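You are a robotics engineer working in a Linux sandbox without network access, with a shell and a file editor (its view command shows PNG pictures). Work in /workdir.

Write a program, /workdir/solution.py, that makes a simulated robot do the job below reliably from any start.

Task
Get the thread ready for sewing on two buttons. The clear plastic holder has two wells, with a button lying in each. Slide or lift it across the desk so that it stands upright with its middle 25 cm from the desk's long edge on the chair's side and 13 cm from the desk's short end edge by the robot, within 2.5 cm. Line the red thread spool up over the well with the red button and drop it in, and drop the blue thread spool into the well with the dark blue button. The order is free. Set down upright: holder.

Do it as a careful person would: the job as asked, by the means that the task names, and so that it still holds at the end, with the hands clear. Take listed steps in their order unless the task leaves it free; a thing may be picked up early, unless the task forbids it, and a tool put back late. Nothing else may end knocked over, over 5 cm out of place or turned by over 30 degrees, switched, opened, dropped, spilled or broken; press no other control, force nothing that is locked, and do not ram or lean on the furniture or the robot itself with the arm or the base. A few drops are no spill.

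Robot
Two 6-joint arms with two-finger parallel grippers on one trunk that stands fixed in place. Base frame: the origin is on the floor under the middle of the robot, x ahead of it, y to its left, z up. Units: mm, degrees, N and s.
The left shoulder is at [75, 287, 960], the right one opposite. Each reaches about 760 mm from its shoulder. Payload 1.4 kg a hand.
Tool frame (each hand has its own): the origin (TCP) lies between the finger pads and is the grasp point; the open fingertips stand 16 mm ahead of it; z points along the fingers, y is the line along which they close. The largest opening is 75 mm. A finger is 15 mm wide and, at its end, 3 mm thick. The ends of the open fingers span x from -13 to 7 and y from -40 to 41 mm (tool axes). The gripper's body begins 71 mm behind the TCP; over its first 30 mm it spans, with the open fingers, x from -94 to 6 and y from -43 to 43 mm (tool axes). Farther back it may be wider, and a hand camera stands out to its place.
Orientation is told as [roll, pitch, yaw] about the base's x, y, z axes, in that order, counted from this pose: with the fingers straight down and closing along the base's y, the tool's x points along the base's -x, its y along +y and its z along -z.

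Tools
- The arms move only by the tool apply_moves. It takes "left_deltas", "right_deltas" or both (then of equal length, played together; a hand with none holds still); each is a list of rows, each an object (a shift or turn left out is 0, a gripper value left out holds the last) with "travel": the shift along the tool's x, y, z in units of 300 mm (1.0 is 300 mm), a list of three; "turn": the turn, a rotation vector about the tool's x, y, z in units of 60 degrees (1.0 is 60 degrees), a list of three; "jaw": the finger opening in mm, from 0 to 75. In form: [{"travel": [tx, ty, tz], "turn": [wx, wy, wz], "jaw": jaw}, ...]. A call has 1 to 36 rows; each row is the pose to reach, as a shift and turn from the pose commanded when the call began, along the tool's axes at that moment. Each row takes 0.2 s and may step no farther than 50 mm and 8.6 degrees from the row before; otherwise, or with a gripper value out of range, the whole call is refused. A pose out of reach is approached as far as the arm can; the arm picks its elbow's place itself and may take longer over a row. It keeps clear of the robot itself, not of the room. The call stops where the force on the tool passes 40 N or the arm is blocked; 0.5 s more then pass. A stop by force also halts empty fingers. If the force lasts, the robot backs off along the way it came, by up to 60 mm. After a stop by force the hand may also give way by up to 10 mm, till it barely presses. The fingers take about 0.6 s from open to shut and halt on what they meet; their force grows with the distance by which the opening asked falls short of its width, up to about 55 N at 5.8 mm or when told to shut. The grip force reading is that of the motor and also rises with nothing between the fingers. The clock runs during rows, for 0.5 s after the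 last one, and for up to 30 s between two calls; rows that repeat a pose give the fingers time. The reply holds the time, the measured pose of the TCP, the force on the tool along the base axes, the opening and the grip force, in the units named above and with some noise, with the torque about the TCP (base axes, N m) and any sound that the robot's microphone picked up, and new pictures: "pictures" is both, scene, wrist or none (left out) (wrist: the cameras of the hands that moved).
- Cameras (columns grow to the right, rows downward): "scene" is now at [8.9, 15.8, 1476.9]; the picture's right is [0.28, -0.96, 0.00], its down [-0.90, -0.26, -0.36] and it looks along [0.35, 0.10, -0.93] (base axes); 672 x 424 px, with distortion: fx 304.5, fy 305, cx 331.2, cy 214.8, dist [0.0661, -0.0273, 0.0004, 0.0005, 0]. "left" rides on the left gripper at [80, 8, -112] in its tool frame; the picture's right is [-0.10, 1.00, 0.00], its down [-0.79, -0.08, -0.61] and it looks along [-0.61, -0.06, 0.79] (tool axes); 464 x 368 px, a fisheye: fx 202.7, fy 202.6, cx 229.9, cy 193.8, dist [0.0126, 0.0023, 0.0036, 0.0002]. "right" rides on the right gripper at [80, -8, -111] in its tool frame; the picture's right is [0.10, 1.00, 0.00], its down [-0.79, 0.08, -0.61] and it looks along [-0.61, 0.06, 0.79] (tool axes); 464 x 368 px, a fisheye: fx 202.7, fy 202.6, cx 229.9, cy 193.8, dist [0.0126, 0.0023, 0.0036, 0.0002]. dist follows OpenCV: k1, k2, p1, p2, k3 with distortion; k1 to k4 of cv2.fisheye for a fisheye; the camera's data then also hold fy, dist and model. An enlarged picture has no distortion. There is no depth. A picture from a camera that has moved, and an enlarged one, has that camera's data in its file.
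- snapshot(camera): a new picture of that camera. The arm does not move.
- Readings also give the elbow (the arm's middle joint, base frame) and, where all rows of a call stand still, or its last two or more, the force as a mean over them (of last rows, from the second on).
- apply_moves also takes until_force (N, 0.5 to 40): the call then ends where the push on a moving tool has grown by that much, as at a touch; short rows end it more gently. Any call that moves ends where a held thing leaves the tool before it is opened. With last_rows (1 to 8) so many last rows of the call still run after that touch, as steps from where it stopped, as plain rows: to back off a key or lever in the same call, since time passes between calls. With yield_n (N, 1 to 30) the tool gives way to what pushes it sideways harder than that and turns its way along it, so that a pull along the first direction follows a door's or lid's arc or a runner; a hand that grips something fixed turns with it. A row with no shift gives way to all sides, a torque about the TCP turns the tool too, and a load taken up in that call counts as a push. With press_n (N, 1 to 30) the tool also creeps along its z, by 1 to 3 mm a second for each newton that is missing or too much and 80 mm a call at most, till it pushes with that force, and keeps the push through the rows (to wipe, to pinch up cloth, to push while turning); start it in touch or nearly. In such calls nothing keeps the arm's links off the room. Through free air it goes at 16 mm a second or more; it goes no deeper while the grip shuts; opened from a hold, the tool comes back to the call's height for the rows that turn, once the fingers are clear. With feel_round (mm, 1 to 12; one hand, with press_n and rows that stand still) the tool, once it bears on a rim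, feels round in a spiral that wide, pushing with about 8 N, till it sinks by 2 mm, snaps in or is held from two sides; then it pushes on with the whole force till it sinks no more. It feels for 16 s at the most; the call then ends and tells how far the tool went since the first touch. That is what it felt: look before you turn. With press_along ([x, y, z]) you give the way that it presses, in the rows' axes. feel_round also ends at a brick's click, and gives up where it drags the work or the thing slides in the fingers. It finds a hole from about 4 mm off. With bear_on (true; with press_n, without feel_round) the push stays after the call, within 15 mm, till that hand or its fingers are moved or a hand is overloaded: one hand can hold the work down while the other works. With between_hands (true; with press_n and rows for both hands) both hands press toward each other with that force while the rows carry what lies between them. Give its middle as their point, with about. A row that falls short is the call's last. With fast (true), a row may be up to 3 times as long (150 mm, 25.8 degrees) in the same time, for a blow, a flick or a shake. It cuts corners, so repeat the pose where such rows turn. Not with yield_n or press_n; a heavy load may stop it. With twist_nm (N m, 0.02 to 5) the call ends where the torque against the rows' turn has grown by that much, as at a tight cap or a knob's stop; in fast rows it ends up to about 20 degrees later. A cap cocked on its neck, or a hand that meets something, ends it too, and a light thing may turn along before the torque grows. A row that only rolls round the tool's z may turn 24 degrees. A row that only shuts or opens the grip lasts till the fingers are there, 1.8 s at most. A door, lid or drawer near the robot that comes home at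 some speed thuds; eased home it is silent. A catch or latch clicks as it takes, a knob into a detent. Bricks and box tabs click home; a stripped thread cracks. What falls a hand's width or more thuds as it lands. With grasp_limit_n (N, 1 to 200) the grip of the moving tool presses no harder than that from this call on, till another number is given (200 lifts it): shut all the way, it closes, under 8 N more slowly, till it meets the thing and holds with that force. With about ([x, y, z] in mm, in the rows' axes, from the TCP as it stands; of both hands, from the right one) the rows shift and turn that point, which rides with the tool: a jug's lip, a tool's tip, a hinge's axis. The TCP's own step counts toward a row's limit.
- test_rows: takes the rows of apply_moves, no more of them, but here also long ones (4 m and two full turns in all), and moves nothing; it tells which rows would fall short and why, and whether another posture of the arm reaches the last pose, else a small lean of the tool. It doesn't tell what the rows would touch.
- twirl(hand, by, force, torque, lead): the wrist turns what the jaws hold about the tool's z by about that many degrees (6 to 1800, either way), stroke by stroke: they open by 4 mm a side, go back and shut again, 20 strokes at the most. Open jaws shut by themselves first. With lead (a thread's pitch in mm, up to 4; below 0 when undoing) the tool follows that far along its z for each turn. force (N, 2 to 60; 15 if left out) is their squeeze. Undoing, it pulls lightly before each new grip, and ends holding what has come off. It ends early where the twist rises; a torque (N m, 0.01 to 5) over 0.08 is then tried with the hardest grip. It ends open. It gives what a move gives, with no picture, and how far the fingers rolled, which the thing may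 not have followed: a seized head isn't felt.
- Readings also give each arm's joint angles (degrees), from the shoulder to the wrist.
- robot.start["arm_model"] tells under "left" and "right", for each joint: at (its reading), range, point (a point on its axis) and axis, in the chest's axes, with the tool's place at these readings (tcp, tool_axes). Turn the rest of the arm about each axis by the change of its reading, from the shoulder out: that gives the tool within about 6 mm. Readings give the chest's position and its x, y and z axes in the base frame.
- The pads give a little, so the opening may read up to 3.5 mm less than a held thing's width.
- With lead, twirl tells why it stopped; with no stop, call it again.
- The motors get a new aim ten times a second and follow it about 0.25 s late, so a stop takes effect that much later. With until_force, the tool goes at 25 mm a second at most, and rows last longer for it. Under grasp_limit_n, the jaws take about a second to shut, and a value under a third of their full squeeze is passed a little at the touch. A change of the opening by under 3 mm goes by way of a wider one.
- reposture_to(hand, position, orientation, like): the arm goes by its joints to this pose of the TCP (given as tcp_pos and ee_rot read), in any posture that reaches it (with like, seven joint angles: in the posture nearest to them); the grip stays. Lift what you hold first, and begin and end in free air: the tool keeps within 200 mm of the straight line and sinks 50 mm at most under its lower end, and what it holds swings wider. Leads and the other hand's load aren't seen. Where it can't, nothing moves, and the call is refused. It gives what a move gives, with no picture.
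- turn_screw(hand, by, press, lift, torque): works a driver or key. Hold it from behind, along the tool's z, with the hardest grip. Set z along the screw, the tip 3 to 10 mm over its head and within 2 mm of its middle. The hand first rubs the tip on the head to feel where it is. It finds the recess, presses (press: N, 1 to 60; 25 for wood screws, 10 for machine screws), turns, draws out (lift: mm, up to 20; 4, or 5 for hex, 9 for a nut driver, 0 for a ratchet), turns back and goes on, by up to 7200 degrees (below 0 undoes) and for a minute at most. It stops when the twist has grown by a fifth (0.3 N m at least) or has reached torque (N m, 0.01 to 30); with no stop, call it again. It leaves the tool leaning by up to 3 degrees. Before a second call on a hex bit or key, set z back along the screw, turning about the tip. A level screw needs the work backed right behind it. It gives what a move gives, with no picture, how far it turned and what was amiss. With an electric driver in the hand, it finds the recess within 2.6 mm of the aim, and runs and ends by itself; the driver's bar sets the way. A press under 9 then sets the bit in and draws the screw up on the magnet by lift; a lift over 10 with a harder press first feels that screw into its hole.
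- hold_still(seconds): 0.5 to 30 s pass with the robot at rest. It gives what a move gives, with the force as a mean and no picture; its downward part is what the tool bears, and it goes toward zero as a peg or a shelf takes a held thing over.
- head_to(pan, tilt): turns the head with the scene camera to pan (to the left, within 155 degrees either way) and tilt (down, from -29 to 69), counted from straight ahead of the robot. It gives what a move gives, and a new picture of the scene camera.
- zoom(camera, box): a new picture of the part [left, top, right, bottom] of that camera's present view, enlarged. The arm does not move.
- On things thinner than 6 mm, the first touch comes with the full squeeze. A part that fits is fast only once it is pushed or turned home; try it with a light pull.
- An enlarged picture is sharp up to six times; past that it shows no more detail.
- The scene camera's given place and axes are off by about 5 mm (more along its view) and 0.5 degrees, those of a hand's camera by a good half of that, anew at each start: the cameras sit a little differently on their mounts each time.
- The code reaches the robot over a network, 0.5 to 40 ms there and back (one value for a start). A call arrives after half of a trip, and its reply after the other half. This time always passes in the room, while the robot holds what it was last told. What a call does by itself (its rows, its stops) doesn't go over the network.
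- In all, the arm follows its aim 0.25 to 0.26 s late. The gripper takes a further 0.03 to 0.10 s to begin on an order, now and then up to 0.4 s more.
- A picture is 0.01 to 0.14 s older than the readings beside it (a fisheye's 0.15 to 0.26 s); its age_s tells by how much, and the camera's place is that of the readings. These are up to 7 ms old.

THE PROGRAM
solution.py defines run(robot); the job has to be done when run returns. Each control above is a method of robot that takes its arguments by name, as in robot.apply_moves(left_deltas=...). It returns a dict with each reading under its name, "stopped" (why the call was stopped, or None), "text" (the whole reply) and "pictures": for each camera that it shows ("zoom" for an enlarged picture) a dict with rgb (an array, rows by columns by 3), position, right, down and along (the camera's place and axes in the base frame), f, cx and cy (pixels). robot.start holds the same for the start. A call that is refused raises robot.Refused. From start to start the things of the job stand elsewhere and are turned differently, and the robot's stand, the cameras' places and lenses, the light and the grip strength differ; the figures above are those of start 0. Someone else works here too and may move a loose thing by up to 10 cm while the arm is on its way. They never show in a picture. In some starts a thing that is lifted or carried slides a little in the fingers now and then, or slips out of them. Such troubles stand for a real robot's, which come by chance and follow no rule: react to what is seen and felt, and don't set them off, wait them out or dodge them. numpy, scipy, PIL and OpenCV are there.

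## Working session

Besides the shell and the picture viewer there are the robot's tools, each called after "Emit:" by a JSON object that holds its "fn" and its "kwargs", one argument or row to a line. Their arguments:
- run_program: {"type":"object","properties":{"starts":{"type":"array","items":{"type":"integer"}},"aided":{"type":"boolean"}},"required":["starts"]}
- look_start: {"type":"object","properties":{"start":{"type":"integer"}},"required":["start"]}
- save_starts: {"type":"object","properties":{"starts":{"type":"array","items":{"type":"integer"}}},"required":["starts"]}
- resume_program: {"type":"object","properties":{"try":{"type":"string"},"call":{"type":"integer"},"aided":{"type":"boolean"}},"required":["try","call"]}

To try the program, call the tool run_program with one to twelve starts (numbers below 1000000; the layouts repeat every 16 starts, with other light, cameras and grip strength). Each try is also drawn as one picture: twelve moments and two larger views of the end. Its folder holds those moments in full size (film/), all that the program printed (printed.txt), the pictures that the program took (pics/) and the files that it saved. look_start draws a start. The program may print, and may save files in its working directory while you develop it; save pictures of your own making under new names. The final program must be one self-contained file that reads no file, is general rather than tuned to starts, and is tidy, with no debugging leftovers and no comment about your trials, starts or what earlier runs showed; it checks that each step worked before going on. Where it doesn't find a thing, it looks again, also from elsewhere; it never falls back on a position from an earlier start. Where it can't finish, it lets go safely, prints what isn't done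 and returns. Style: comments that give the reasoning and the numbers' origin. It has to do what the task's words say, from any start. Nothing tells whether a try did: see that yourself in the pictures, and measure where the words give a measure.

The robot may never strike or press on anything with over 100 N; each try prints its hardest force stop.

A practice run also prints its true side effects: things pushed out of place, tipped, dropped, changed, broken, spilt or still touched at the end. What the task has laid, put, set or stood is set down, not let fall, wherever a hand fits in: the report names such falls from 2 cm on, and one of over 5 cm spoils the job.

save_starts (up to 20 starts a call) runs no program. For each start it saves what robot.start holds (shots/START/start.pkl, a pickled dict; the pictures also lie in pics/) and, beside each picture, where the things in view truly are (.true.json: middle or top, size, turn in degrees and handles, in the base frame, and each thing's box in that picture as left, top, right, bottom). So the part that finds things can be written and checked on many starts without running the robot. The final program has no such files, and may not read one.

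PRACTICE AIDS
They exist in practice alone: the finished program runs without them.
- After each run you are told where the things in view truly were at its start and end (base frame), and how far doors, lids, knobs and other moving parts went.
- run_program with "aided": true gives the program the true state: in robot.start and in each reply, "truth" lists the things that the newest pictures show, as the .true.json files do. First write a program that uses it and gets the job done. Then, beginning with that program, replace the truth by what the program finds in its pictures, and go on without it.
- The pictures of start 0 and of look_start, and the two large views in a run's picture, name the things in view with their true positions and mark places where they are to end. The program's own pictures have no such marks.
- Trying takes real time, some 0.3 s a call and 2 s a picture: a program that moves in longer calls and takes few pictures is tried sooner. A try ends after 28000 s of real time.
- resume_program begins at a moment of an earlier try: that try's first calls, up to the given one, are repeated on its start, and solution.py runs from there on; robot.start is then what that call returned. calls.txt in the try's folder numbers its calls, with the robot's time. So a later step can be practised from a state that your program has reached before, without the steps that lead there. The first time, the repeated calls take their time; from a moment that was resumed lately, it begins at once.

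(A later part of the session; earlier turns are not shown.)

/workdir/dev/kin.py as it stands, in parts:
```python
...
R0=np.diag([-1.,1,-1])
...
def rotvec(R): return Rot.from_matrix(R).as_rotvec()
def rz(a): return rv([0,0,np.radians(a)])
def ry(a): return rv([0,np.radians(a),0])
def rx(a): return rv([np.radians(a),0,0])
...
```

```bash
cd /workdir/dev; cat > lib0.py <<'E'
import numpy as np, pickle
from kin import *
np.set_printoptions(precision=1,suppress=True,linewidth=200)
def pose(heading,tilt=0,roll=0): return rz(heading)@rx(roll)@ry(-tilt)@R0
class Rig:
    def __init__(s,robot):
        s.r=robot; s.last=robot.start; s.log=[('start',robot.start)]
    def call(s,name,tag='',**k):
        r=getattr(s.r,name)(**k)
        if 'left_tcp_pos' in r: s.last=r
        s.log.append((tag or name,r)); return r
    def pose(s,a):
        e=s.last[a+'_ee_rot']; return np.array(s.last[a+'_tcp_pos']),rz(e[2])@ry(e[1])@rx(e[0])@R0
    def rows(s,a,p,R,step=35,astep=7,jaw=None):
        p0,Ra=s.pose(a); d=Ra.T@(np.array(p)-p0); w=np.degrees(rotvec(Ra.T@R))
        n=max(1,int(np.ceil(max(np.linalg.norm(d)/step,np.linalg.norm(w)/astep))))
        rows=[dict(travel=list(d*(i+1)/n/300),turn=list(w*(i+1)/n/60)) for i in range(n)]
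        if jaw is not None:
            for r in rows: r['jaw']=jaw
        return rows
    def go(s,a,p,R,it=1,step=35,jaw=None,**k):
        for i in range(it):
            r=s.call('apply_moves',**{a+'_deltas':s.rows(a,p,R,step,jaw=jaw)},**k)
            pp,RR=s.pose(a)
            print(a,'t',r['time'],'to',np.array(p,float),'err',pp-p,np.degrees(rotvec(RR@R.T)),'F',r[a+'_force'],'w',r[a+'_width'],r[a+'_grip_force'],r['stopped'])
        return r
    def save(s): pickle.dump(s.log,open('log.pkl','wb'))
def project(pic,P):
    P=np.atleast_2d(P)-pic['position']; c=np.c_[P@pic['right'],P@pic['down'],P@pic['along']]
    d=pic.get('dist'); f=np.array([pic['f'],pic.get('fy',pic['f'])])
    if pic.get('model')=='fisheye':
        r=np.hypot(c[:,0],c[:,1]); t=np.arctan2(r,c[:,2]); td=t*(1+d[0]*t**2+d[1]*t**4+d[2]*t**6+d[3]*t**8)
        xy=c[:,:2]*(td/np.maximum(r,1e-9))[:,None]
    else:
        xy=c[:,:2]/c[:,2:]
        if d is not None:
            x,y=xy.T; r2=x*x+y*y; k=1+d[0]*r2+d[1]*r2**2+d[4]*r2**3
            xy=np.c_[x*k+2*d[2]*x*y+d[3]*(r2+2*x*x),y*k+d[2]*(r2+2*y*y)+2*d[3]*x*y]
    return xy*f+[pic['cx'],pic['cy']]
E
cat > ../solution.py <<'E'
import sys; sys.path.insert(0,'/workdir/dev')
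from lib0 import *
def run(robot):
    g=Rig(robot)
    try:
        T=robot.start['truth']; print(type(T), T if not isinstance(T,list) else T[:1])
        g.go('left',(290,330,1030),pose(0),2)
        r=g.call('head_to',pan=-3,tilt=58); print(r['text'])
        pic=r['pictures']['scene']
        def zoom(cam,c,w,h):
            r=g.call('zoom',camera=cam,box=[int(c[0]-w/2),int(c[1]-h/2),int(c[0]+w/2),int(c[1]+h/2)])
            z=r['pictures']['zoom']; print({k:(v if k!='rgb' else v.shape) for k,v in z.items()}); return r
        r=zoom('scene',project(pic,(500,-86,787))[0],112,90); print(r['text'],r.keys())
        zoom('scene',project(pic,(506,131,750))[0],112,72)
        zoom('scene',project(pic,(480,0,735))[0],336,336)
        g.go('left',(460,177,950),pose(75),2)
        r=g.go('left',(460,177,850),pose(75),3,pictures='both'); print(r['text'])
        zoom('left',(232,160),200,160)
        g.go('left',(460,177,800),pose(75,30),2,pictures='wrist')
        zoom('left',(232,160),200,160)
        g.go('left',(460,177,900),pose(75),1)
        g.go('left',(290,330,1030),pose(0),1)
        g.go('right',(400,-200,1000),pose(45),1)
        g.go('right',(500,-86,900),pose(45,20),3,jaw=45,pictures='both')
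        zoom('right',(232,160),240,200)
    finally: g.save()
E
```

```text
(no output)
```

Emit:
{"fn": "run_program", "kwargs": {
  "starts": [0],
  "aided": true
}}

```text
start 0: the program ran to its end; ended at 23 s after 22 calls; force stops 0; side effects: none; picture: runs/002_start0/film.png
truly, at the start (base frame, mm): case holder middle [500.0, -86.0, 787.0], turned -45.0 degrees; sewing desk right end top [474.0, 163.0, 735.0], turned -45.0 degrees; thread spool middle [460.0, 177.0, 750.0], turned -60.0 degrees; case holder first cell top [479.0, -65.0, 739.0], turned -45.0 degrees; thread spool middle [552.0, 85.0, 750.0], turned -60.0 degrees; case holder second cell top [521.0, -106.0, 739.0], turned -45.0 degrees; coat button middle [479.0, -65.0, 741.0], turned -45.0 degrees
truly, at the end (base frame, mm): case holder middle [500.0, -86.0, 787.0], turned -45.0 degrees; sewing desk right end top [474.0, 163.0, 735.0], turned -45.0 degrees; thread spool middle [460.0, 177.0, 750.0], turned -60.0 degrees; case holder first cell top [479.0, -65.0, 739.0], turned -45.0 degrees; thread spool middle [552.0, 85.0, 750.0], turned -60.0 degrees; case holder second cell top [521.0, -106.0, 739.0], turned -45.0 degrees; coat button middle [521.0, -106.0, 741.0], turned -45.0 degrees; coat button middle [479.0, -65.0, 741.0], turned -45.0 degrees; bobbin middle [665.0, 14.0, 741.0], turned -45.0 degrees; bobbin middle [688.0, -26.0, 741.0], turned -45.0 degrees; bobbin middle [728.0, -49.0, 741.0], turned -45.0 degrees; embroidery hoop middle [727.0, -283.0, 739.0], turned 55.0 degrees; handwheel middle [653.0, 335.0, 957.0], turned to -0.0 degrees (shut 0.0, open 360.0); sewing machine cord middle [821.0, 43.0, 747.0]; bobbin winder latch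 middle [672.0, 354.0, 1027.0], slid to 0.0 (shut 0.0, open 7.0); bobbin winder shaft middle [691.0, 373.0, 1023.0], turned to -0.0 degrees (shut 0.0, open 360.0)
truly, parts that move: handwheel turns from 0 (shut) to 360 (open) degrees: -0 at the start, -0 to -0 on the way, -0 at the end; bobbin winder latch slides from 0 (shut) to 7 (open) mm: 0 at the start, 0 to 0 on the way, 0 at the end; sewing machine power switch slides from 0 (shut) to 10 (open) mm: -0 at the start, -0 to -0 on the way, -0 at the end; bobbin winder shaft turns from 0 (shut) to 360 (open) degrees: -0 at the start, -0 to -0 on the way, -0 at the end; dot stitch key slides from 0 (shut) to 2 (open) mm: -0 at the start, -0 to -0 on the way, -0 at the end; button stitch key slides from 0 (shut) to 2 (open) mm: -0 at the start, -0 to -0 on the way, -0 at the end; cross stitch key slides from 0 (shut) to 2 (open) mm: -0 at the start, -0 to -0 on the way, -0 at the end
 1.9] w 75.1 0.0 None
left t 9.8 to [460. 177. 850.] err [-3.3  0.3 -3.9] [0.4 0.9 0. ] F [-5.1, 0.4, 0.0] w 75.1 0.2 None
left t 10.6 to [460. 177. 850.] err [ 2.4 -1.   0.1] [-0.  -0.1  0. ] F [-3.8, 0.4, 0.7] w 75.1 0.0 None
time: 10.6
left_tcp_pos: [462.4, 176.0, 850.1]
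left_ee_rot: [-0.1, 0.0, 75.0]
left_force: [-3.8, 0.4, 0.7]
left_wrist_torque: [0.01, -0.02, 0.01]
left_width: 75.1
left_grip_force: 0.0
left_joint angles: [11.1, 37.7, 0.0, 84.1, 58.0, 90.0, 86.1]
left_elbow: [238.7, 266.3, 1169.0]
right_tcp_pos: [264.8, -457.6, 1029.3]
right_ee_rot: [-0.4, -0.2, -0.2]
right_force: [0.2, -0.7, 0.4]
right_wrist_torque: [0.0, 0.0, 0.03]
right_width: 74.9
right_grip_force: 0.1
right_joint angles: [-32.2, 5.5, 0.0, 87.5, 86.6, 90.3, -32.0]
right_elbow: [99.6, -327.9, 1223.1]
left joints allow a turn about the tool's z of: [210.0, -30.0]
chest position: [-0.0, 0.1, 960.0]
chest axes: [[1.0, 0.0, 0.0], [0.0, 1.0, 0.0], [0.0, 0.0, 1.0]]
head pan, tilt: [-2.9, 58.0]
{'position': array([433.4, 101.4, 960.9]), 'right': array([-0.9,  0.4, -0. ]), 'down': array([0.3, 0.7, 0.6]), 'along': array([ 0.2,  0.6, -0.8]), 'f': 383.9, 'cx': 226.0, 'cy': 315.8, 'age_s': 0.196, 'rgb': (464, 464, 3)}
left t 12.2 to [460. 177. 800.] err [ 2.6 -3.   2.3] [-0.7 -0.6 -0. ] F [-0.6, 0.4, 1.3] w 75.1 0.1 None
left t 13.0 to [460. 177. 800.] err [ 0.9 -1.1 -0.4] [-0.2 -0.   0.1] F [-0.7, 0.0, 1.1] w 75.1 0.0 None
{'position': array([420.1,  57.1, 855.9]), 'right': array([-0.9,  0.3,  0. ]), 'down': array([0.2, 0.3, 0.9]), 'along': array([ 0.3,  0.9, -0.4]), 'f': 383.9, 'cx': 226.0, 'cy': 315.8, 'age_s': 0.214, 'rgb': (464, 464, 3)}
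left t 14.7 to [460. 177. 900.] err [-2.6  0.8 -9.4] [1.2 1.4 0.3] F [-0.4, -0.1, -2.5] w 75.1 0.1 None
left t 17.4 to [ 290.  330. 1030.] err [2.5 2.4 0.8] [-0.4 -0.7 -0.1] F [4.5, -0.5, 2.1] w 75.1 0.0 None
right t 19.8 to [ 400. -200. 1000.] err [-2.4 -0.4  1.4] [ 0.3 -0.3 -0.7] F [-7.2, -2.5, -4.1] w 74.9 0.1 None
right t 21.5 to [500. -86. 900.] err [-1.6 -2.2  1.9] [-0.5 -0.1  0.5] F [-3.1, -2.6, 1.0] w 45.0 0.1 None
right t 22.3 to [500. -86. 900.] err [-0.4 -0.9 -2.8] [-0.4  0.3  0.5] F [-6.6, -4.0, -1.2] w 45.0 0.0 None
right t 23.1 to [500. -86. 900.] err [ 0.5  1.1 -0.3] [ 0.3  0.1 -0.1] F [0.4, -0.2, 0.4] w 45.0 0.1 None
{'position': array([ 425.8, -171.2,  976.5]), 'right': array([-0.8,  0.6, -0. ]), 'down': array([0.3, 0.4, 0.8]), 'along': array([ 0.6,  0.6, -0.5]), 'f': 289.7, 'cx': 226.5, 'cy': 306.1, 'age_s': 0.175, 'rgb': (464, 464, 3)}
```

```bash
cd /workdir/runs/002_start0; ls . pics; head -c 3500 printed.txt; cat calls.txt | head -8
```

```text
.:
calls.txt
film
film.png
log.pkl
pics
printed.txt
solution.py

pics:
000_left.json
000_left.png
000_right.json
000_right.png
000_scene.json
000_scene.png
003_scene.json
003_scene.png
004_zoom.json
004_zoom.png
005_zoom.json
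005_zoom.png
006_zoom.json
006_zoom.png
009_left.json
009_left.png
009_scene.json
009_scene.png
010_left.json
010_left.png
010_scene.json
010_scene.png
011_left.json
011_left.png
011_scene.json
011_scene.png
012_zoom.json
012_zoom.png
013_left.json
013_left.png
014_left.json
014_left.png
015_zoom.json
015_zoom.png
020_right.json
020_right.png
020_scene.json
020_scene.png
021_right.json
021_right.png
021_scene.json
021_scene.png
022_right.json
022_right.png
022_scene.json
022_scene.png
023_zoom.json
023_zoom.png
<class 'list'> [{'name': 'case holder', 'centre': [500.0, -86.0, 787.0], 'size': [118.0, 66.0, 105.0], 'yaw': -45.0, 'tilt': 0, 'foot_top_z': [735.0, 840.0]}]
left t 2.1 to [ 290.  330. 1030.] err [-3.  -0.5  0.5] [0.2 0.5 0.3] F [-3.2, -0.3, -1.8] w 75.1 0.0 None
left t 2.8 to [ 290.  330. 1030.] err [ 0.3 -0.2  0.4] [0.  0.2 0. ] F [0.0, -0.4, 0.4] w 75.1 0.1 None
time: 4.1
left_tcp_pos: [290.7, 330.2, 1030.3]
left_ee_rot: [0.0, 0.1, 0.0]
left_force: [-2.1, -0.9, -1.7]
left_wrist_torque: [0.04, 0.08, 0.03]
left_width: 75.1
left_grip_force: 0.0
left_joint angles: [-6.3, 1.9, 0.0, 91.3, 86.9, 90.0, -6.2]
left_elbow: [87.5, 305.0, 1225.6]
right_tcp_pos: [264.8, -457.6, 1029.3]
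right_ee_rot: [-0.4, -0.1, -0.2]
right_force: [0.6, -0.6, 0.1]
right_wrist_torque: [0.01, 0.02, -0.01]
right_width: 74.9
right_grip_force: 0.1
right_joint angles: [-32.2, 5.5, 0.0, 87.5, 86.6, 90.3, -32.0]
right_elbow: [99.6, -327.9, 1223.1]
chest position: [-0.0, 0.1, 960.0]
chest axes: [[1.0, 0.0, 0.0], [0.0, 1.0, 0.0], [0.0, 0.0, 1.0]]
head pan, tilt: [-2.9, 58.0]
{'position': array([  24.6,   -3.6, 1488.9]), 'right': array([-0.1, -1. ,  0. ]), 'down': array([-0.8,  0. , -0.5]), 'along': array([ 0.5, -0. , -0.8]), 'f': 1433.6, 'cx': 238.6, 'cy': 271.0, 'age_s': 0.029, 'rgb': (422, 672, 3)}
4.71 times; it has an f, cx and cy of its own dict_keys(['stopped', 'text', '4.71 times; it has an f, cx and cy of its own', 'truth', 'pictures'])
{'position': array([  24.6,   -3.6, 1488.9]), 'right': array([-0.1, -1. ,  0. ]), 'down': array([-0.8,  0. , -0.5]), 'along': array([ 0.5, -0. , -0.8]), 'f': 1791.6, 'cx': 664.2, 'cy': 233.3, 'age_s': 0.032, 'rgb': (422, 672, 3)}
{'position': array([  24.6,   -3.6, 1488.9]), 'right': array([-0.1, -1. ,  0. ]), 'down': array([-0.8,  0. , -0.5]), 'along': array([ 0.5, -0. , -0.8]), 'f': 389.9, 'cx': 348.5, 'cy': 206.1, 'age_s': 0.036, 'rgb': (422, 672, 3)}
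left t 7.1 to [460. 177. 950.] err [0.2 1.8 3.6] [-0.2 -0.7 -0.4] F [-7.7, 2.3, -3.1] w 75.1 0.2 None
left t 7.9 to [460. 177. 950.] err [1.5 0.3 1.8] [-0.3 -0.8  0. ] F [0.9, 1.7, 1.6] w 75.1 0.1 None
left t 9.0 to [460. 177. 850.] err [-2.1  1.   2.3] [0.2 0.1 0. ] F [2.2, -0.6, 1.9] w 75.1 0.0 None
left t 9.8 to [460. 177. 850.] err [-3.3  0.3 -3.9] [0.4 0.9 0. ] F [-5.1, 0.4, 0.0] w 75.1 0.2 None
left t 10.6 to [460. 177. 850.] err [ 2.4 -1.   0.1] [-0.  -0.1  0. ] F [-3.8, 0.4, 0.7] w 75.1 0.0 None
time: 10.6
left_tcp_pos: [462.4, 176.0, 850.1]
left_ee_rot: [-0.1, 0.0, 75.0]
left_force: [-3.8, 0.4, 0.7]
left_wrist_torque: [0.01, -0.02, 0.01]
left_width: 75.1
left_grip_force: 0.0
left_joint angles: [11.1, 37.7, 0.0, 84.1, 58.0, 90.0, 86.1]
left_elbow: [238.7, 266.3, 1169.0]
right_tcp_pos: [264.8, -457.6, 1029.3]
right_ee_rot: [-0.4, -0.2, -0.2]
right_force: [0.2, -0.7, 0.4]
right_wrist_torque: [0.0, 0.0, 0.03]
right_width: 74.9
right_grip_force: 0.1
right_joint angles: [-32.2, 5.5, 0.0, 87.5, 86.6, 90.3, -32.0]
right_elbow: [99.6, -327.9, 1223.1]
left joints allow a turn about the tool's z of: [210.0, -30.0]
chest position: [-0.0, 0.1, 960.0]
chest axes: [[1.0, 0.0, 0.0], [0.0, 1.0, 0.0], [0.0, 0.0, 1.0]]
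head pan, tilt: [-2.9, 58.0]
{'position': array([433.4, 101.4, 960.9]), 'right': array([-0.9,  0.4, -0. ]), 'down': array([0.3, 0.7, 0.6]), 'along': array([ 0.2,  0.6, -0.8]), 'f': 383.9, 'cx': 226.0, 'cy': 315.8, 'age_s': 0.196, 'rgb': (464, 464, 3)}
left t 12.2 to [460. 177. 800.] err [ 2.6 -3.   2.3] [-0.7 -0.6 -0. ] F [-0.6, 0.4, 1.3] w 75.1 0.1 None
left t 13.0 to [460. 171 2.1 s apply_moves
2 2.8 s apply_moves
3 4.1 s head_to
4 4.2 s zoom
5 4.2 s zoom
6 4.3 s zoom
7 7.1 s apply_moves
8 7.9 s apply_moves
```

```bash
cd /workdir; cat > dev/mont.py <<'E'
import sys
from PIL import Image
out,cols=sys.argv[1],int(sys.argv[2]); ims=[Image.open(f).convert('RGB') for f in sys.argv[3:]]
W=max(i.width for i in ims);H=max(i.height for i in ims)
im=Image.new('RGB',(W*cols,H*((len(ims)+cols-1)//cols)))
for k,i in enumerate(ims): im.paste(i,(W*(k%cols),H*(k//cols)))
im.save(out)
E
P=runs/002_start0/pics; python3 dev/mont.py pics/a.png 2 $P/004_zoom.png $P/005_zoom.png $P/006_zoom.png $P/011_scene.png;  python3 dev/mont.py pics/b.png 3 $P/011_left.png $P/014_left.png $P/022_right.png $P/012_zoom.png $P/015_zoom.png $P/023_zoom.png
```

```text
(no output)
```

View /workdir/pics/a.png

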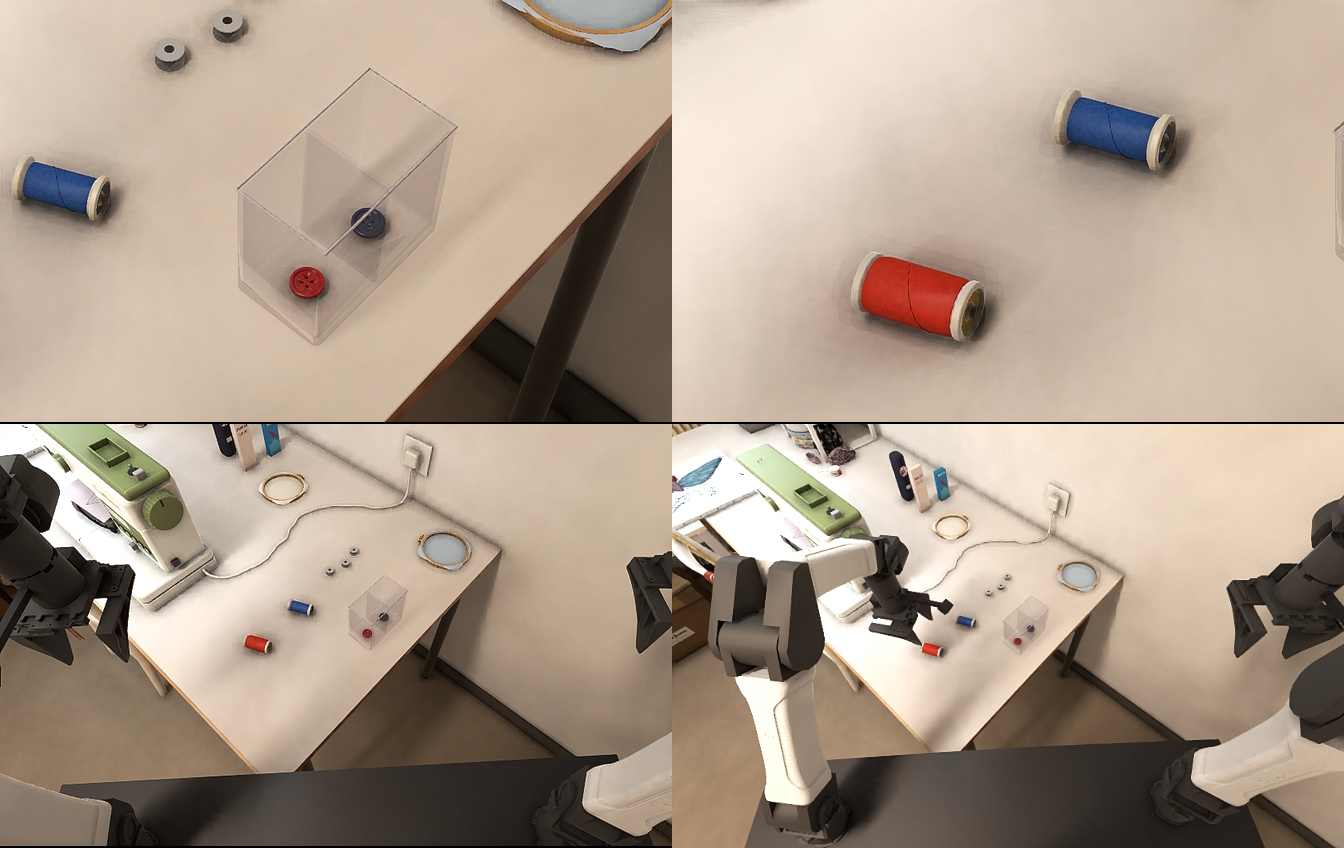

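View /workdir/pics/b.png

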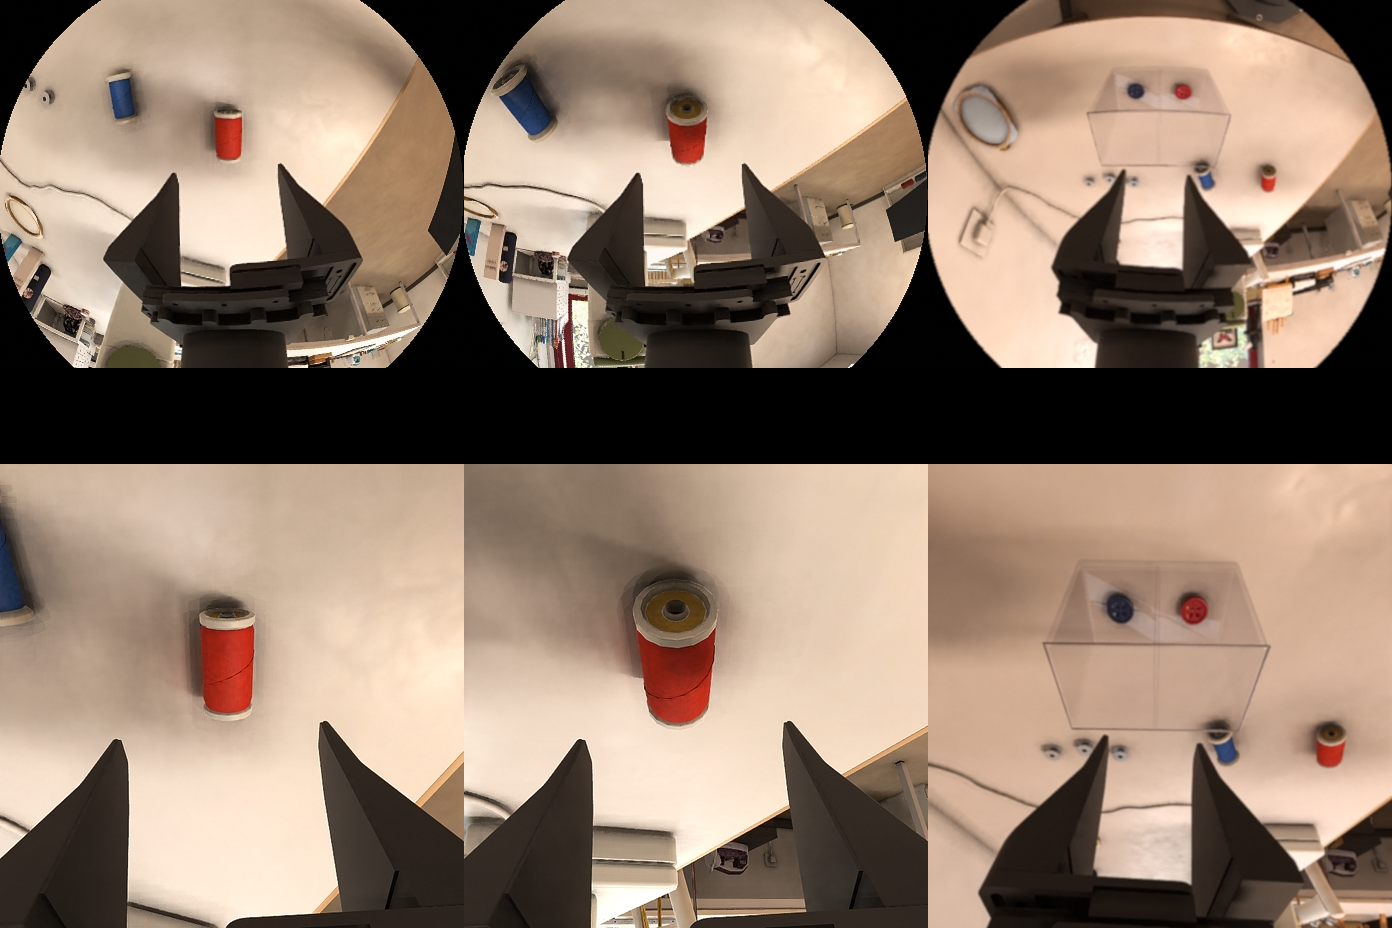

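```bash
cd /workdir/dev; cat > ov.py <<'E'
from lib0 import *
import cv2
def boxpts(c,yaw,L=118,W=66,z0=735,z1=840):
    R=rz(yaw); return np.array([R@[sx*L/2,sy*W/2,0]+[c[0],c[1],z] for z in (z0,z1) for sx,sy in((-1,-1),(1,-1),(1,1),(-1,1))])
E12=[(0,1),(1,2),(2,3),(3,0),(4,5),(5,6),(6,7),(7,4),(0,4),(1,5),(2,6),(3,7)]
def draw(pic,segs,s=2,col=(0,255,0),im=None):
    if im is None: im=cv2.resize(np.ascontiguousarray(pic['rgb'][...,::-1]),None,fx=s,fy=s,interpolation=cv2.INTER_CUBIC)
    for a,b in segs:
        uv=(project(pic,np.linspace(a,b,8))+.5)*s-.5
        cv2.polylines(im,[np.round(uv*16).astype(np.int32)],False,col,1,cv2.LINE_AA,4)
    return im
if __name__=='__main__':
    L=pickle.load(open('../runs/002_start0/log.pkl','rb'))
    B=boxpts((500,-86),-45)
    segs=[(B[i],B[j]) for i,j in E12]
    a=draw(L[4][1]['pictures']['zoom'],segs)[80:720,420:960]
    b=draw(L[23][1]['pictures']['zoom'],segs)[60:700,150:800]
    cv2.imwrite('../pics/a.png',np.hstack([a,b]))
    for i in (4,23,22):
        print(L[i][1]['truth'][0])
    print(L[23][1]['pictures']['zoom']['position'],L[22][1]['pictures']['right']['position'])
    print(L[23][1]['text'],L[5][1]['text'],L[6][1]['text'])
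E
python3 ov.py
```

```text
Traceback (most recent call last):
  File "/workdir/dev/ov.py", line 17, in <module>
    b=draw(L[23][1]['pictures']['zoom'],segs)[60:700,150:800]
           ~^^^^
IndexError: list index out of range
```

View /workdir/pics/a.png

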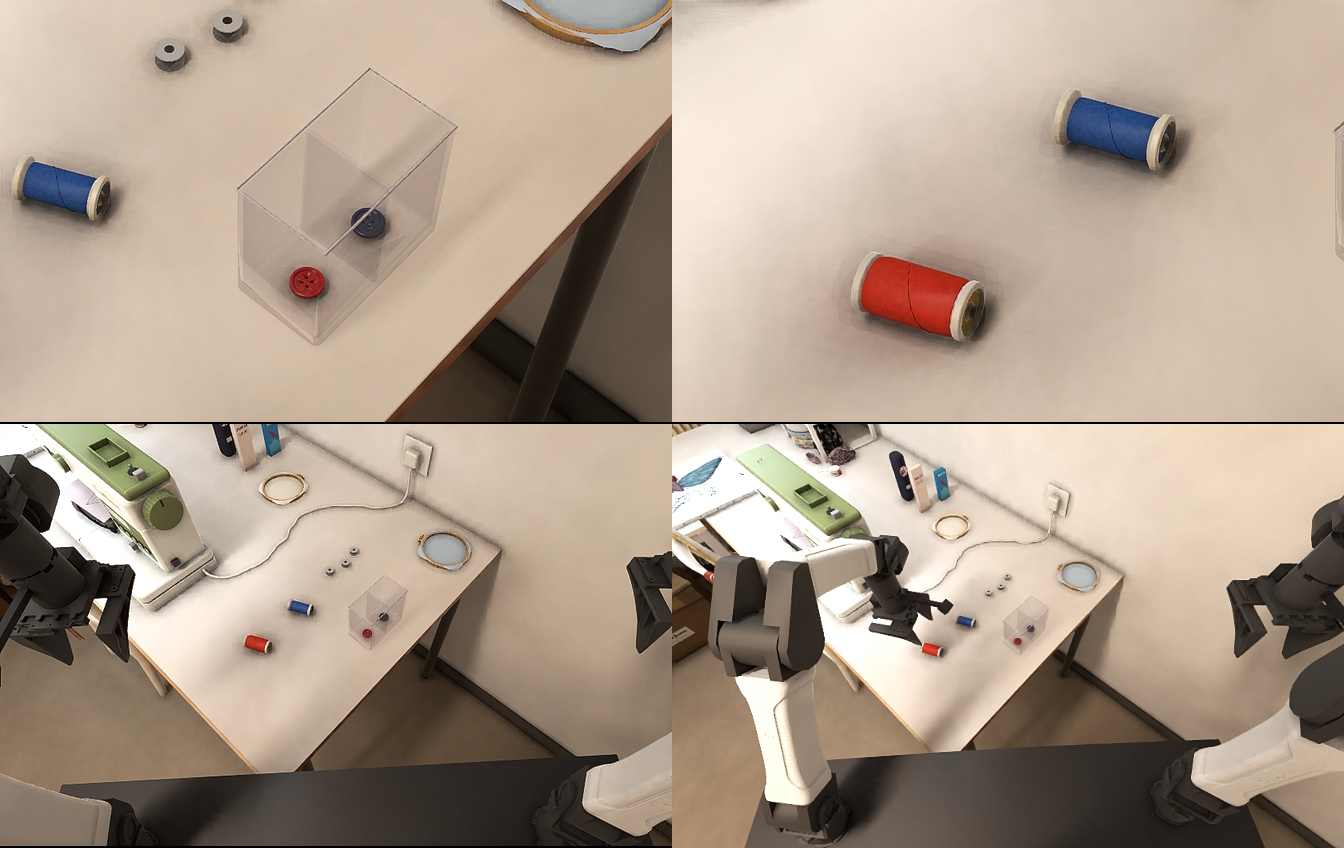

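```bash
cd /workdir/dev; sed -i 's/L\[23\]/L[-1]/g; s/L\[22\]/L[-2]/g; s/(4,23,22)/(4,-1,-2)/' ov.py; python3 ov.py
```

```text
{'name': 'case holder', 'centre': [500.0, -86.0, 787.0], 'size': [118.0, 66.0, 105.0], 'yaw': -45.0, 'tilt': 0, 'foot_top_z': [735.0, 840.0]}
{'name': 'case holder', 'centre': [500.0, -86.0, 787.0], 'size': [118.0, 66.0, 105.0], 'yaw': -45.0, 'tilt': 0, 'foot_top_z': [735.0, 840.0]}
{'name': 'case holder', 'centre': [500.0, -86.0, 787.0], 'size': [118.0, 66.0, 105.0], 'yaw': -45.0, 'tilt': 0, 'foot_top_z': [735.0, 840.0]}
[ 425.8 -171.2  976.5] [ 425.8 -171.4  976.6]
1.43 times; it has an f, cx and cy of its own 5.88 times; it has an f, cx and cy of its own 1.28 times; it has an f, cx and cy of its own
```

View /workdir/pics/a.png

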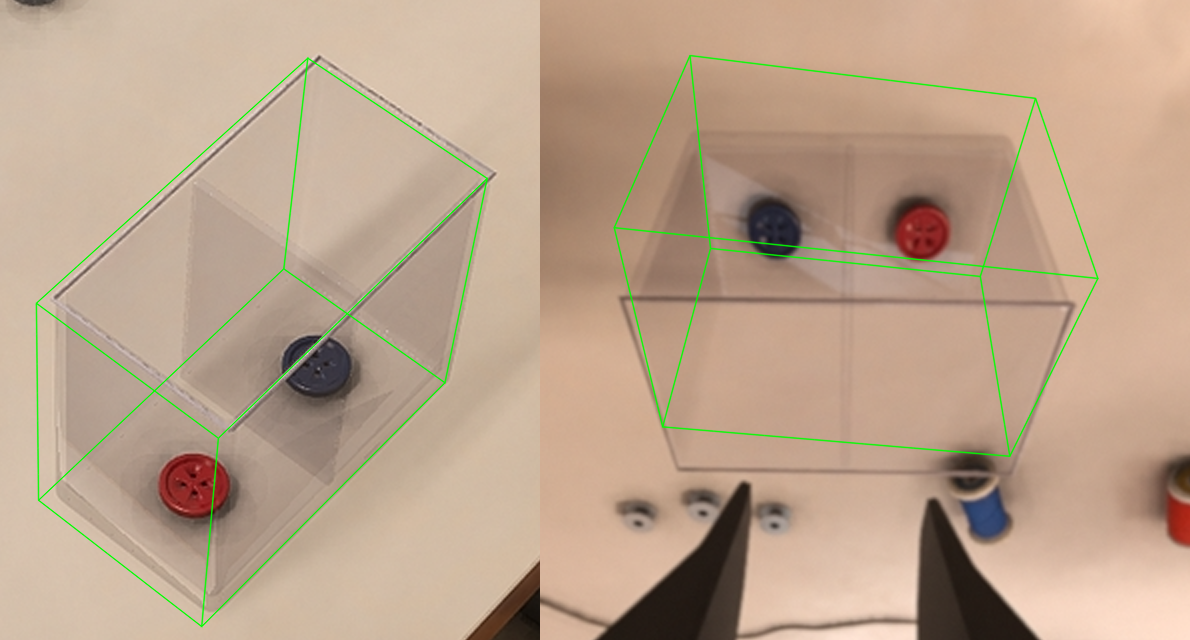

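```bash
cd /workdir; cat > solution.py <<'E'
import sys; sys.path.insert(0,'/workdir/dev')
from lib0 import *
def run(robot):
    g=Rig(robot)
    try:
        def zoom(cam,c,w,h,tag=''):
            return g.call('zoom',tag,camera=cam,box=[int(c[0]-w/2),int(c[1]-h/2),int(c[0]+w/2),int(c[1]+h/2)])
        g.go('left',(290,330,1030),pose(0),1)
        r=g.call('head_to',pan=0,tilt=58); pic=r['pictures']['scene']
        for tag,R,j in (('prof',pose(80,0,-0)@np.eye(3),45),):
            pass
        # profile: tool y toward the scene camera
        R=rz(-20)@ry(-35)@pose(0,90)@rz(90)
        P=np.array([520,120,1000.])
        g.go('left',P,pose(-20,55),1)
        g.go('left',P,rz(-20)@ry(-10)@pose(0,90),2,jaw=40)
        zoom('scene',project(pic,P+[-110,30,0])[0],200,126,'front')
        g.go('left',P,rz(-20)@ry(-10)@pose(0,90)@rz(-90),2,jaw=40)
        zoom('scene',project(pic,P+[-110,30,0])[0],200,126,'side')
        g.go('left',P,rz(-20)@ry(-10)@pose(0,90),1,jaw=40)
        g.go('left',(460,177,950),pose(0,20),1,jaw=60)
        for p,R in (((460,177,900),pose(0,0)),((460,177,820),pose(75,-30)),((460,177,785),pose(75,-30)),((552,85,820),pose(75,-30,-15)),((552,85,790),pose(75,-30,-15)),((500,120,900),pose(30,0)),((430,40,900),pose(-35,60)),((430,40,900),pose(-45,75))):
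            g.go('left',p,R,2)
            g.call('snapshot','hand',camera='left')
            g.call('snapshot','scene',camera='scene')
    finally: g.save()
E
```

```text
(no output)
```

Emit:
{"fn": "run_program", "kwargs": {
  "starts": [0],
  "aided": true
}}

```text
start 0: the program ran to its end; ended at 39 s after 43 calls; force stops 0; side effects: none; picture: runs/003_start0/film.png
truly, at the start (base frame, mm): case holder middle [500.0, -86.0, 787.0], turned -45.0 degrees; sewing desk right end top [474.0, 163.0, 735.0], turned -45.0 degrees; thread spool middle [460.0, 177.0, 750.0], turned -60.0 degrees; case holder first cell top [479.0, -65.0, 739.0], turned -45.0 degrees; thread spool middle [552.0, 85.0, 750.0], turned -60.0 degrees; case holder second cell top [521.0, -106.0, 739.0], turned -45.0 degrees; coat button middle [479.0, -65.0, 741.0], turned -45.0 degrees
truly, at the end (base frame, mm): case holder middle [500.0, -86.0, 787.0], turned -45.0 degrees; sewing desk right end top [474.0, 163.0, 735.0], turned -45.0 degrees; thread spool middle [460.0, 177.0, 750.0], turned -60.0 degrees; case holder first cell top [479.0, -65.0, 739.0], turned -45.0 degrees; thread spool middle [552.0, 85.0, 750.0], turned -60.0 degrees; case holder second cell top [521.0, -106.0, 739.0], turned -45.0 degrees; coat button middle [479.0, -65.0, 741.0], turned -45.0 degrees; coat button middle [521.0, -106.0, 741.0], turned -45.0 degrees; bobbin middle [665.0, 14.0, 741.0], turned -45.0 degrees; bobbin middle [688.0, -26.0, 741.0], turned -45.0 degrees; bobbin middle [728.0, -49.0, 741.0], turned -45.0 degrees; handwheel middle [653.0, 335.0, 957.0], turned to -0.0 degrees (shut 0.0, open 360.0); sewing machine power switch middle [641.0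, 360.0, 821.0], slid to -0.0 (shut 0.0, open 10.0); bobbin winder latch middle [672.0, 354.0, 1027.0], slid to 0.0 (shut 0.0, open 7.0); sewing machine cord middle [821.0, 43.0, 747.0]; dot stitch key middle [649.0, 409.0, 854.0], slid to -0.0 (shut 0.0, open 2.0)
truly, parts that move: handwheel turns from 0 (shut) to 360 (open) degrees: -0 at the start, -0 to -0 on the way, -0 at the end; bobbin winder latch slides from 0 (shut) to 7 (open) mm: 0 at the start, 0 to 0 on the way, 0 at the end; sewing machine power switch slides from 0 (shut) to 10 (open) mm: -0 at the start, -0 to -0 on the way, -0 at the end; bobbin winder shaft turns from 0 (shut) to 360 (open) degrees: -0 at the start, -0 to -0 on the way, -0 at the end; speed slider slides from 0 (shut) to 58 (open) mm: 0 at the start, 0 to 0 on the way, 0 at the end; dot stitch key slides from 0 (shut) to 2 (open) mm: -0 at the start, -0 to -0 on the way, -0 at the end; button stitch key slides from 0 (shut) to 2 (open) mm: -0 at the start, -0 to -0 on the way, -0 at the end; cross stitch key slides from 0 (shut) to 2 (open) mm: -0 at the start, -0 to -0 on the way, -0 at the end
] err [-2.7 -0.4  0.7] [0.2 0.5 0.3] F [-3.6, 0.0, -2.4] w 75.1 0.0 None
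left t 5.6 to [ 520.  120. 1000.] err [-3.1 -1.1  7.4] [-0.8 -0.5 -0.1] F [-1.1, 0.8, 1.1] w 75.1 0.0 None
left t 7.6 to [ 520.  120. 1000.] err [ 4.9 -0.1 -1. ] [ 0.4 -0.  -0.1] F [-0.2, -0.4, 4.2] w 40.0 0.2 None
left t 8.4 to [ 520.  120. 1000.] err [-0.5 -0.2 -7. ] [ 0.6  0.4 -0.2] F [1.3, 0.2, -1.8] w 40.0 0.0 None
left t 11.6 to [ 520.  120. 1000.] err [-0.8  0.6  3.3] [ 3.2 -0.8  0.7] F [-2.3, 0.3, 1.0] w 40.0 0.0 None
left t 12.3 to [ 520.  120. 1000.] err [ 0.8 -0.4  3.5] [0.6 0.1 0. ] F [-1.8, 0.7, 1.5] w 40.0 0.1 None
left t 15.5 to [ 520.  120. 1000.] err [ 2.4 -0.4 -3.3] [-1.  -0.3 -0.3] F [3.6, -1.4, -2.8] w 40.0 0.0 None
left t 18.5 to [460. 177. 950.] err [-2.4  0.1  2.3] [ 0.5 -0.7 -0.2] F [2.1, -1.5, 1.5] w 60.0 0.0 None
left t 19.6 to [460. 177. 900.] err [-2.1  0.  -0.5] [-0.   0.1  0.2] F [-8.4, 1.8, -1.6] w 60.0 0.0 None
left t 20.4 to [460. 177. 900.] err [0.2 0.3 0.3] [ 0.  -0.1  0.2] F [-7.8, 2.4, -1.0] w 60.0 0.0 None
left t 23.4 to [460. 177. 820.] err [-1.6  0.8 -7.2] [ 0.4  1.5 -0.7] F [5.6, 1.0, -1.6] w 60.0 0.0 None
left t 24.2 to [460. 177. 820.] err [ 0.2 -0.4 -0.1] [-0.2  0.1 -0.2] F [-0.6, 0.1, -0.7] w 60.0 0.0 None
left t 25.0 to [460. 177. 785.] err [ 6.  -0.8 12. ] [-0.2 -2.   0.2] F [-1.0, -0.4, 2.1] w 60.0 0.2 None
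left t 25.9 to [460. 177. 785.] err [-1.6 -0.3 -3.5] [-0.2  0.4  0.3] F [-0.7, 0.1, 0.1] w 60.0 0.0 None
left t 27.3 to [552.  85. 820.] err [-4.3  2.7 -1.3] [0.4 0.7 0.5] F [-8.5, 1.8, 1.1] w 60.0 0.0 None
left t 28.1 to [552.  85. 820.] err [ 1.6 -0.5  1.9] [ 0.1 -0.2  0.1] F [-7.7, 1.0, 0.9] w 60.0 0.0 None
left t 28.9 to [552.  85. 790.] err [ 1.2 -0.7  0.3] [ 0.   0.4 -0.1] F [-8.1, 2.4, 0.4] w 60.0 0.1 None
left t 29.7 to [552.  85. 790.] err [ 0.8 -0.2 -4.4] [-0.1 -0.2 -0. ] F [1.7, -0.7, 0.4] w 60.0 0.0 None
left t 32.0 to [500. 120. 900.] err [-3.5  2.9 -1.4] [-0.7  0.2  0.1] F [-9.9, 3.2, -2.0] w 60.0 0.0 None
left t 32.8 to [500. 120. 900.] err [-3.   2.3 -0.1] [-0.8 -0.1  0.1] F [-3.0, 0.9, -1.5] w 60.0 0.1 None
left t 36.0 to [430.  40. 900.] err [ 1.7  1.7 -4.2] [0.5 0.4 0.3] F [5.0, -3.3, 0.2] w 60.0 0.0 None
left t 36.8 to [430.  40. 900.] err [ 0.3 -1.1 -1.2] [ 0.3  0.  -0.2] F [0.6, -0.3, 0.0] w 60.0 0.0 None
left t 38.1 to [430.  40. 900.] err [-0.2 -2.9  6.9] [-0.5 -0.8 -0.4] F [0.7, -1.4, 0.1] w 60.0 0.1 None
left t 38.8 to [430.  40. 900.] err [-0.4 -0.8  2.1] [-0.2 -0.4 -0.1] F [-0.2, -0.1, 2.9] w 60.0 0.1 None
```

```bash
cd /workdir/dev; cat > t2.py <<'E'
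from ov import *
L=pickle.load(open('../runs/003_start0/log.pkl','rb'))
ims=[]
for i,(tag,r) in enumerate(L):
    if tag in('front','side'):
        m=L[i-1][1]; e=m['left_ee_rot']; p=np.array(m['left_tcp_pos']); R=rz(e[2])@ry(e[1])@rx(e[0])@R0
        pic=r['pictures']['zoom']
        segs=[]
        if tag=='side':
            for x in range(-100,101,50): segs.append((p+R@[x,0,50],p+R@[x,0,-200]))
            for z in range(-200,51,50): segs.append((p+R@[-100,0,z],p+R@[100,0,z]))
        else:
            for y in range(-50,51,50): segs.append((p+R@[0,y,50],p+R@[0,y,-200]))
            for z in range(-200,51,50): segs.append((p+R@[0,-50,z],p+R@[0,50,z]))
        pic=dict(pic); pic['rgb']=(255*(pic['rgb']/255.)**.6).astype(np.uint8)
        ims.append(draw(pic,segs,1))
        print(tag,R.T@(pic['position']-p))
cv2.imwrite('../pics/a.png',np.hstack(ims))
h=[r['pictures']['left']['rgb'][...,::-1] for t,r in L if t=='hand']
cv2.imwrite('../pics/b.png',np.vstack([np.hstack(h[1:4]),np.hstack(h[5:8])]))
E
python3 t2.py
```

```text
front [-560.2 -279.6 -336.2]
side [ 277.8 -552.5 -337. ]
```

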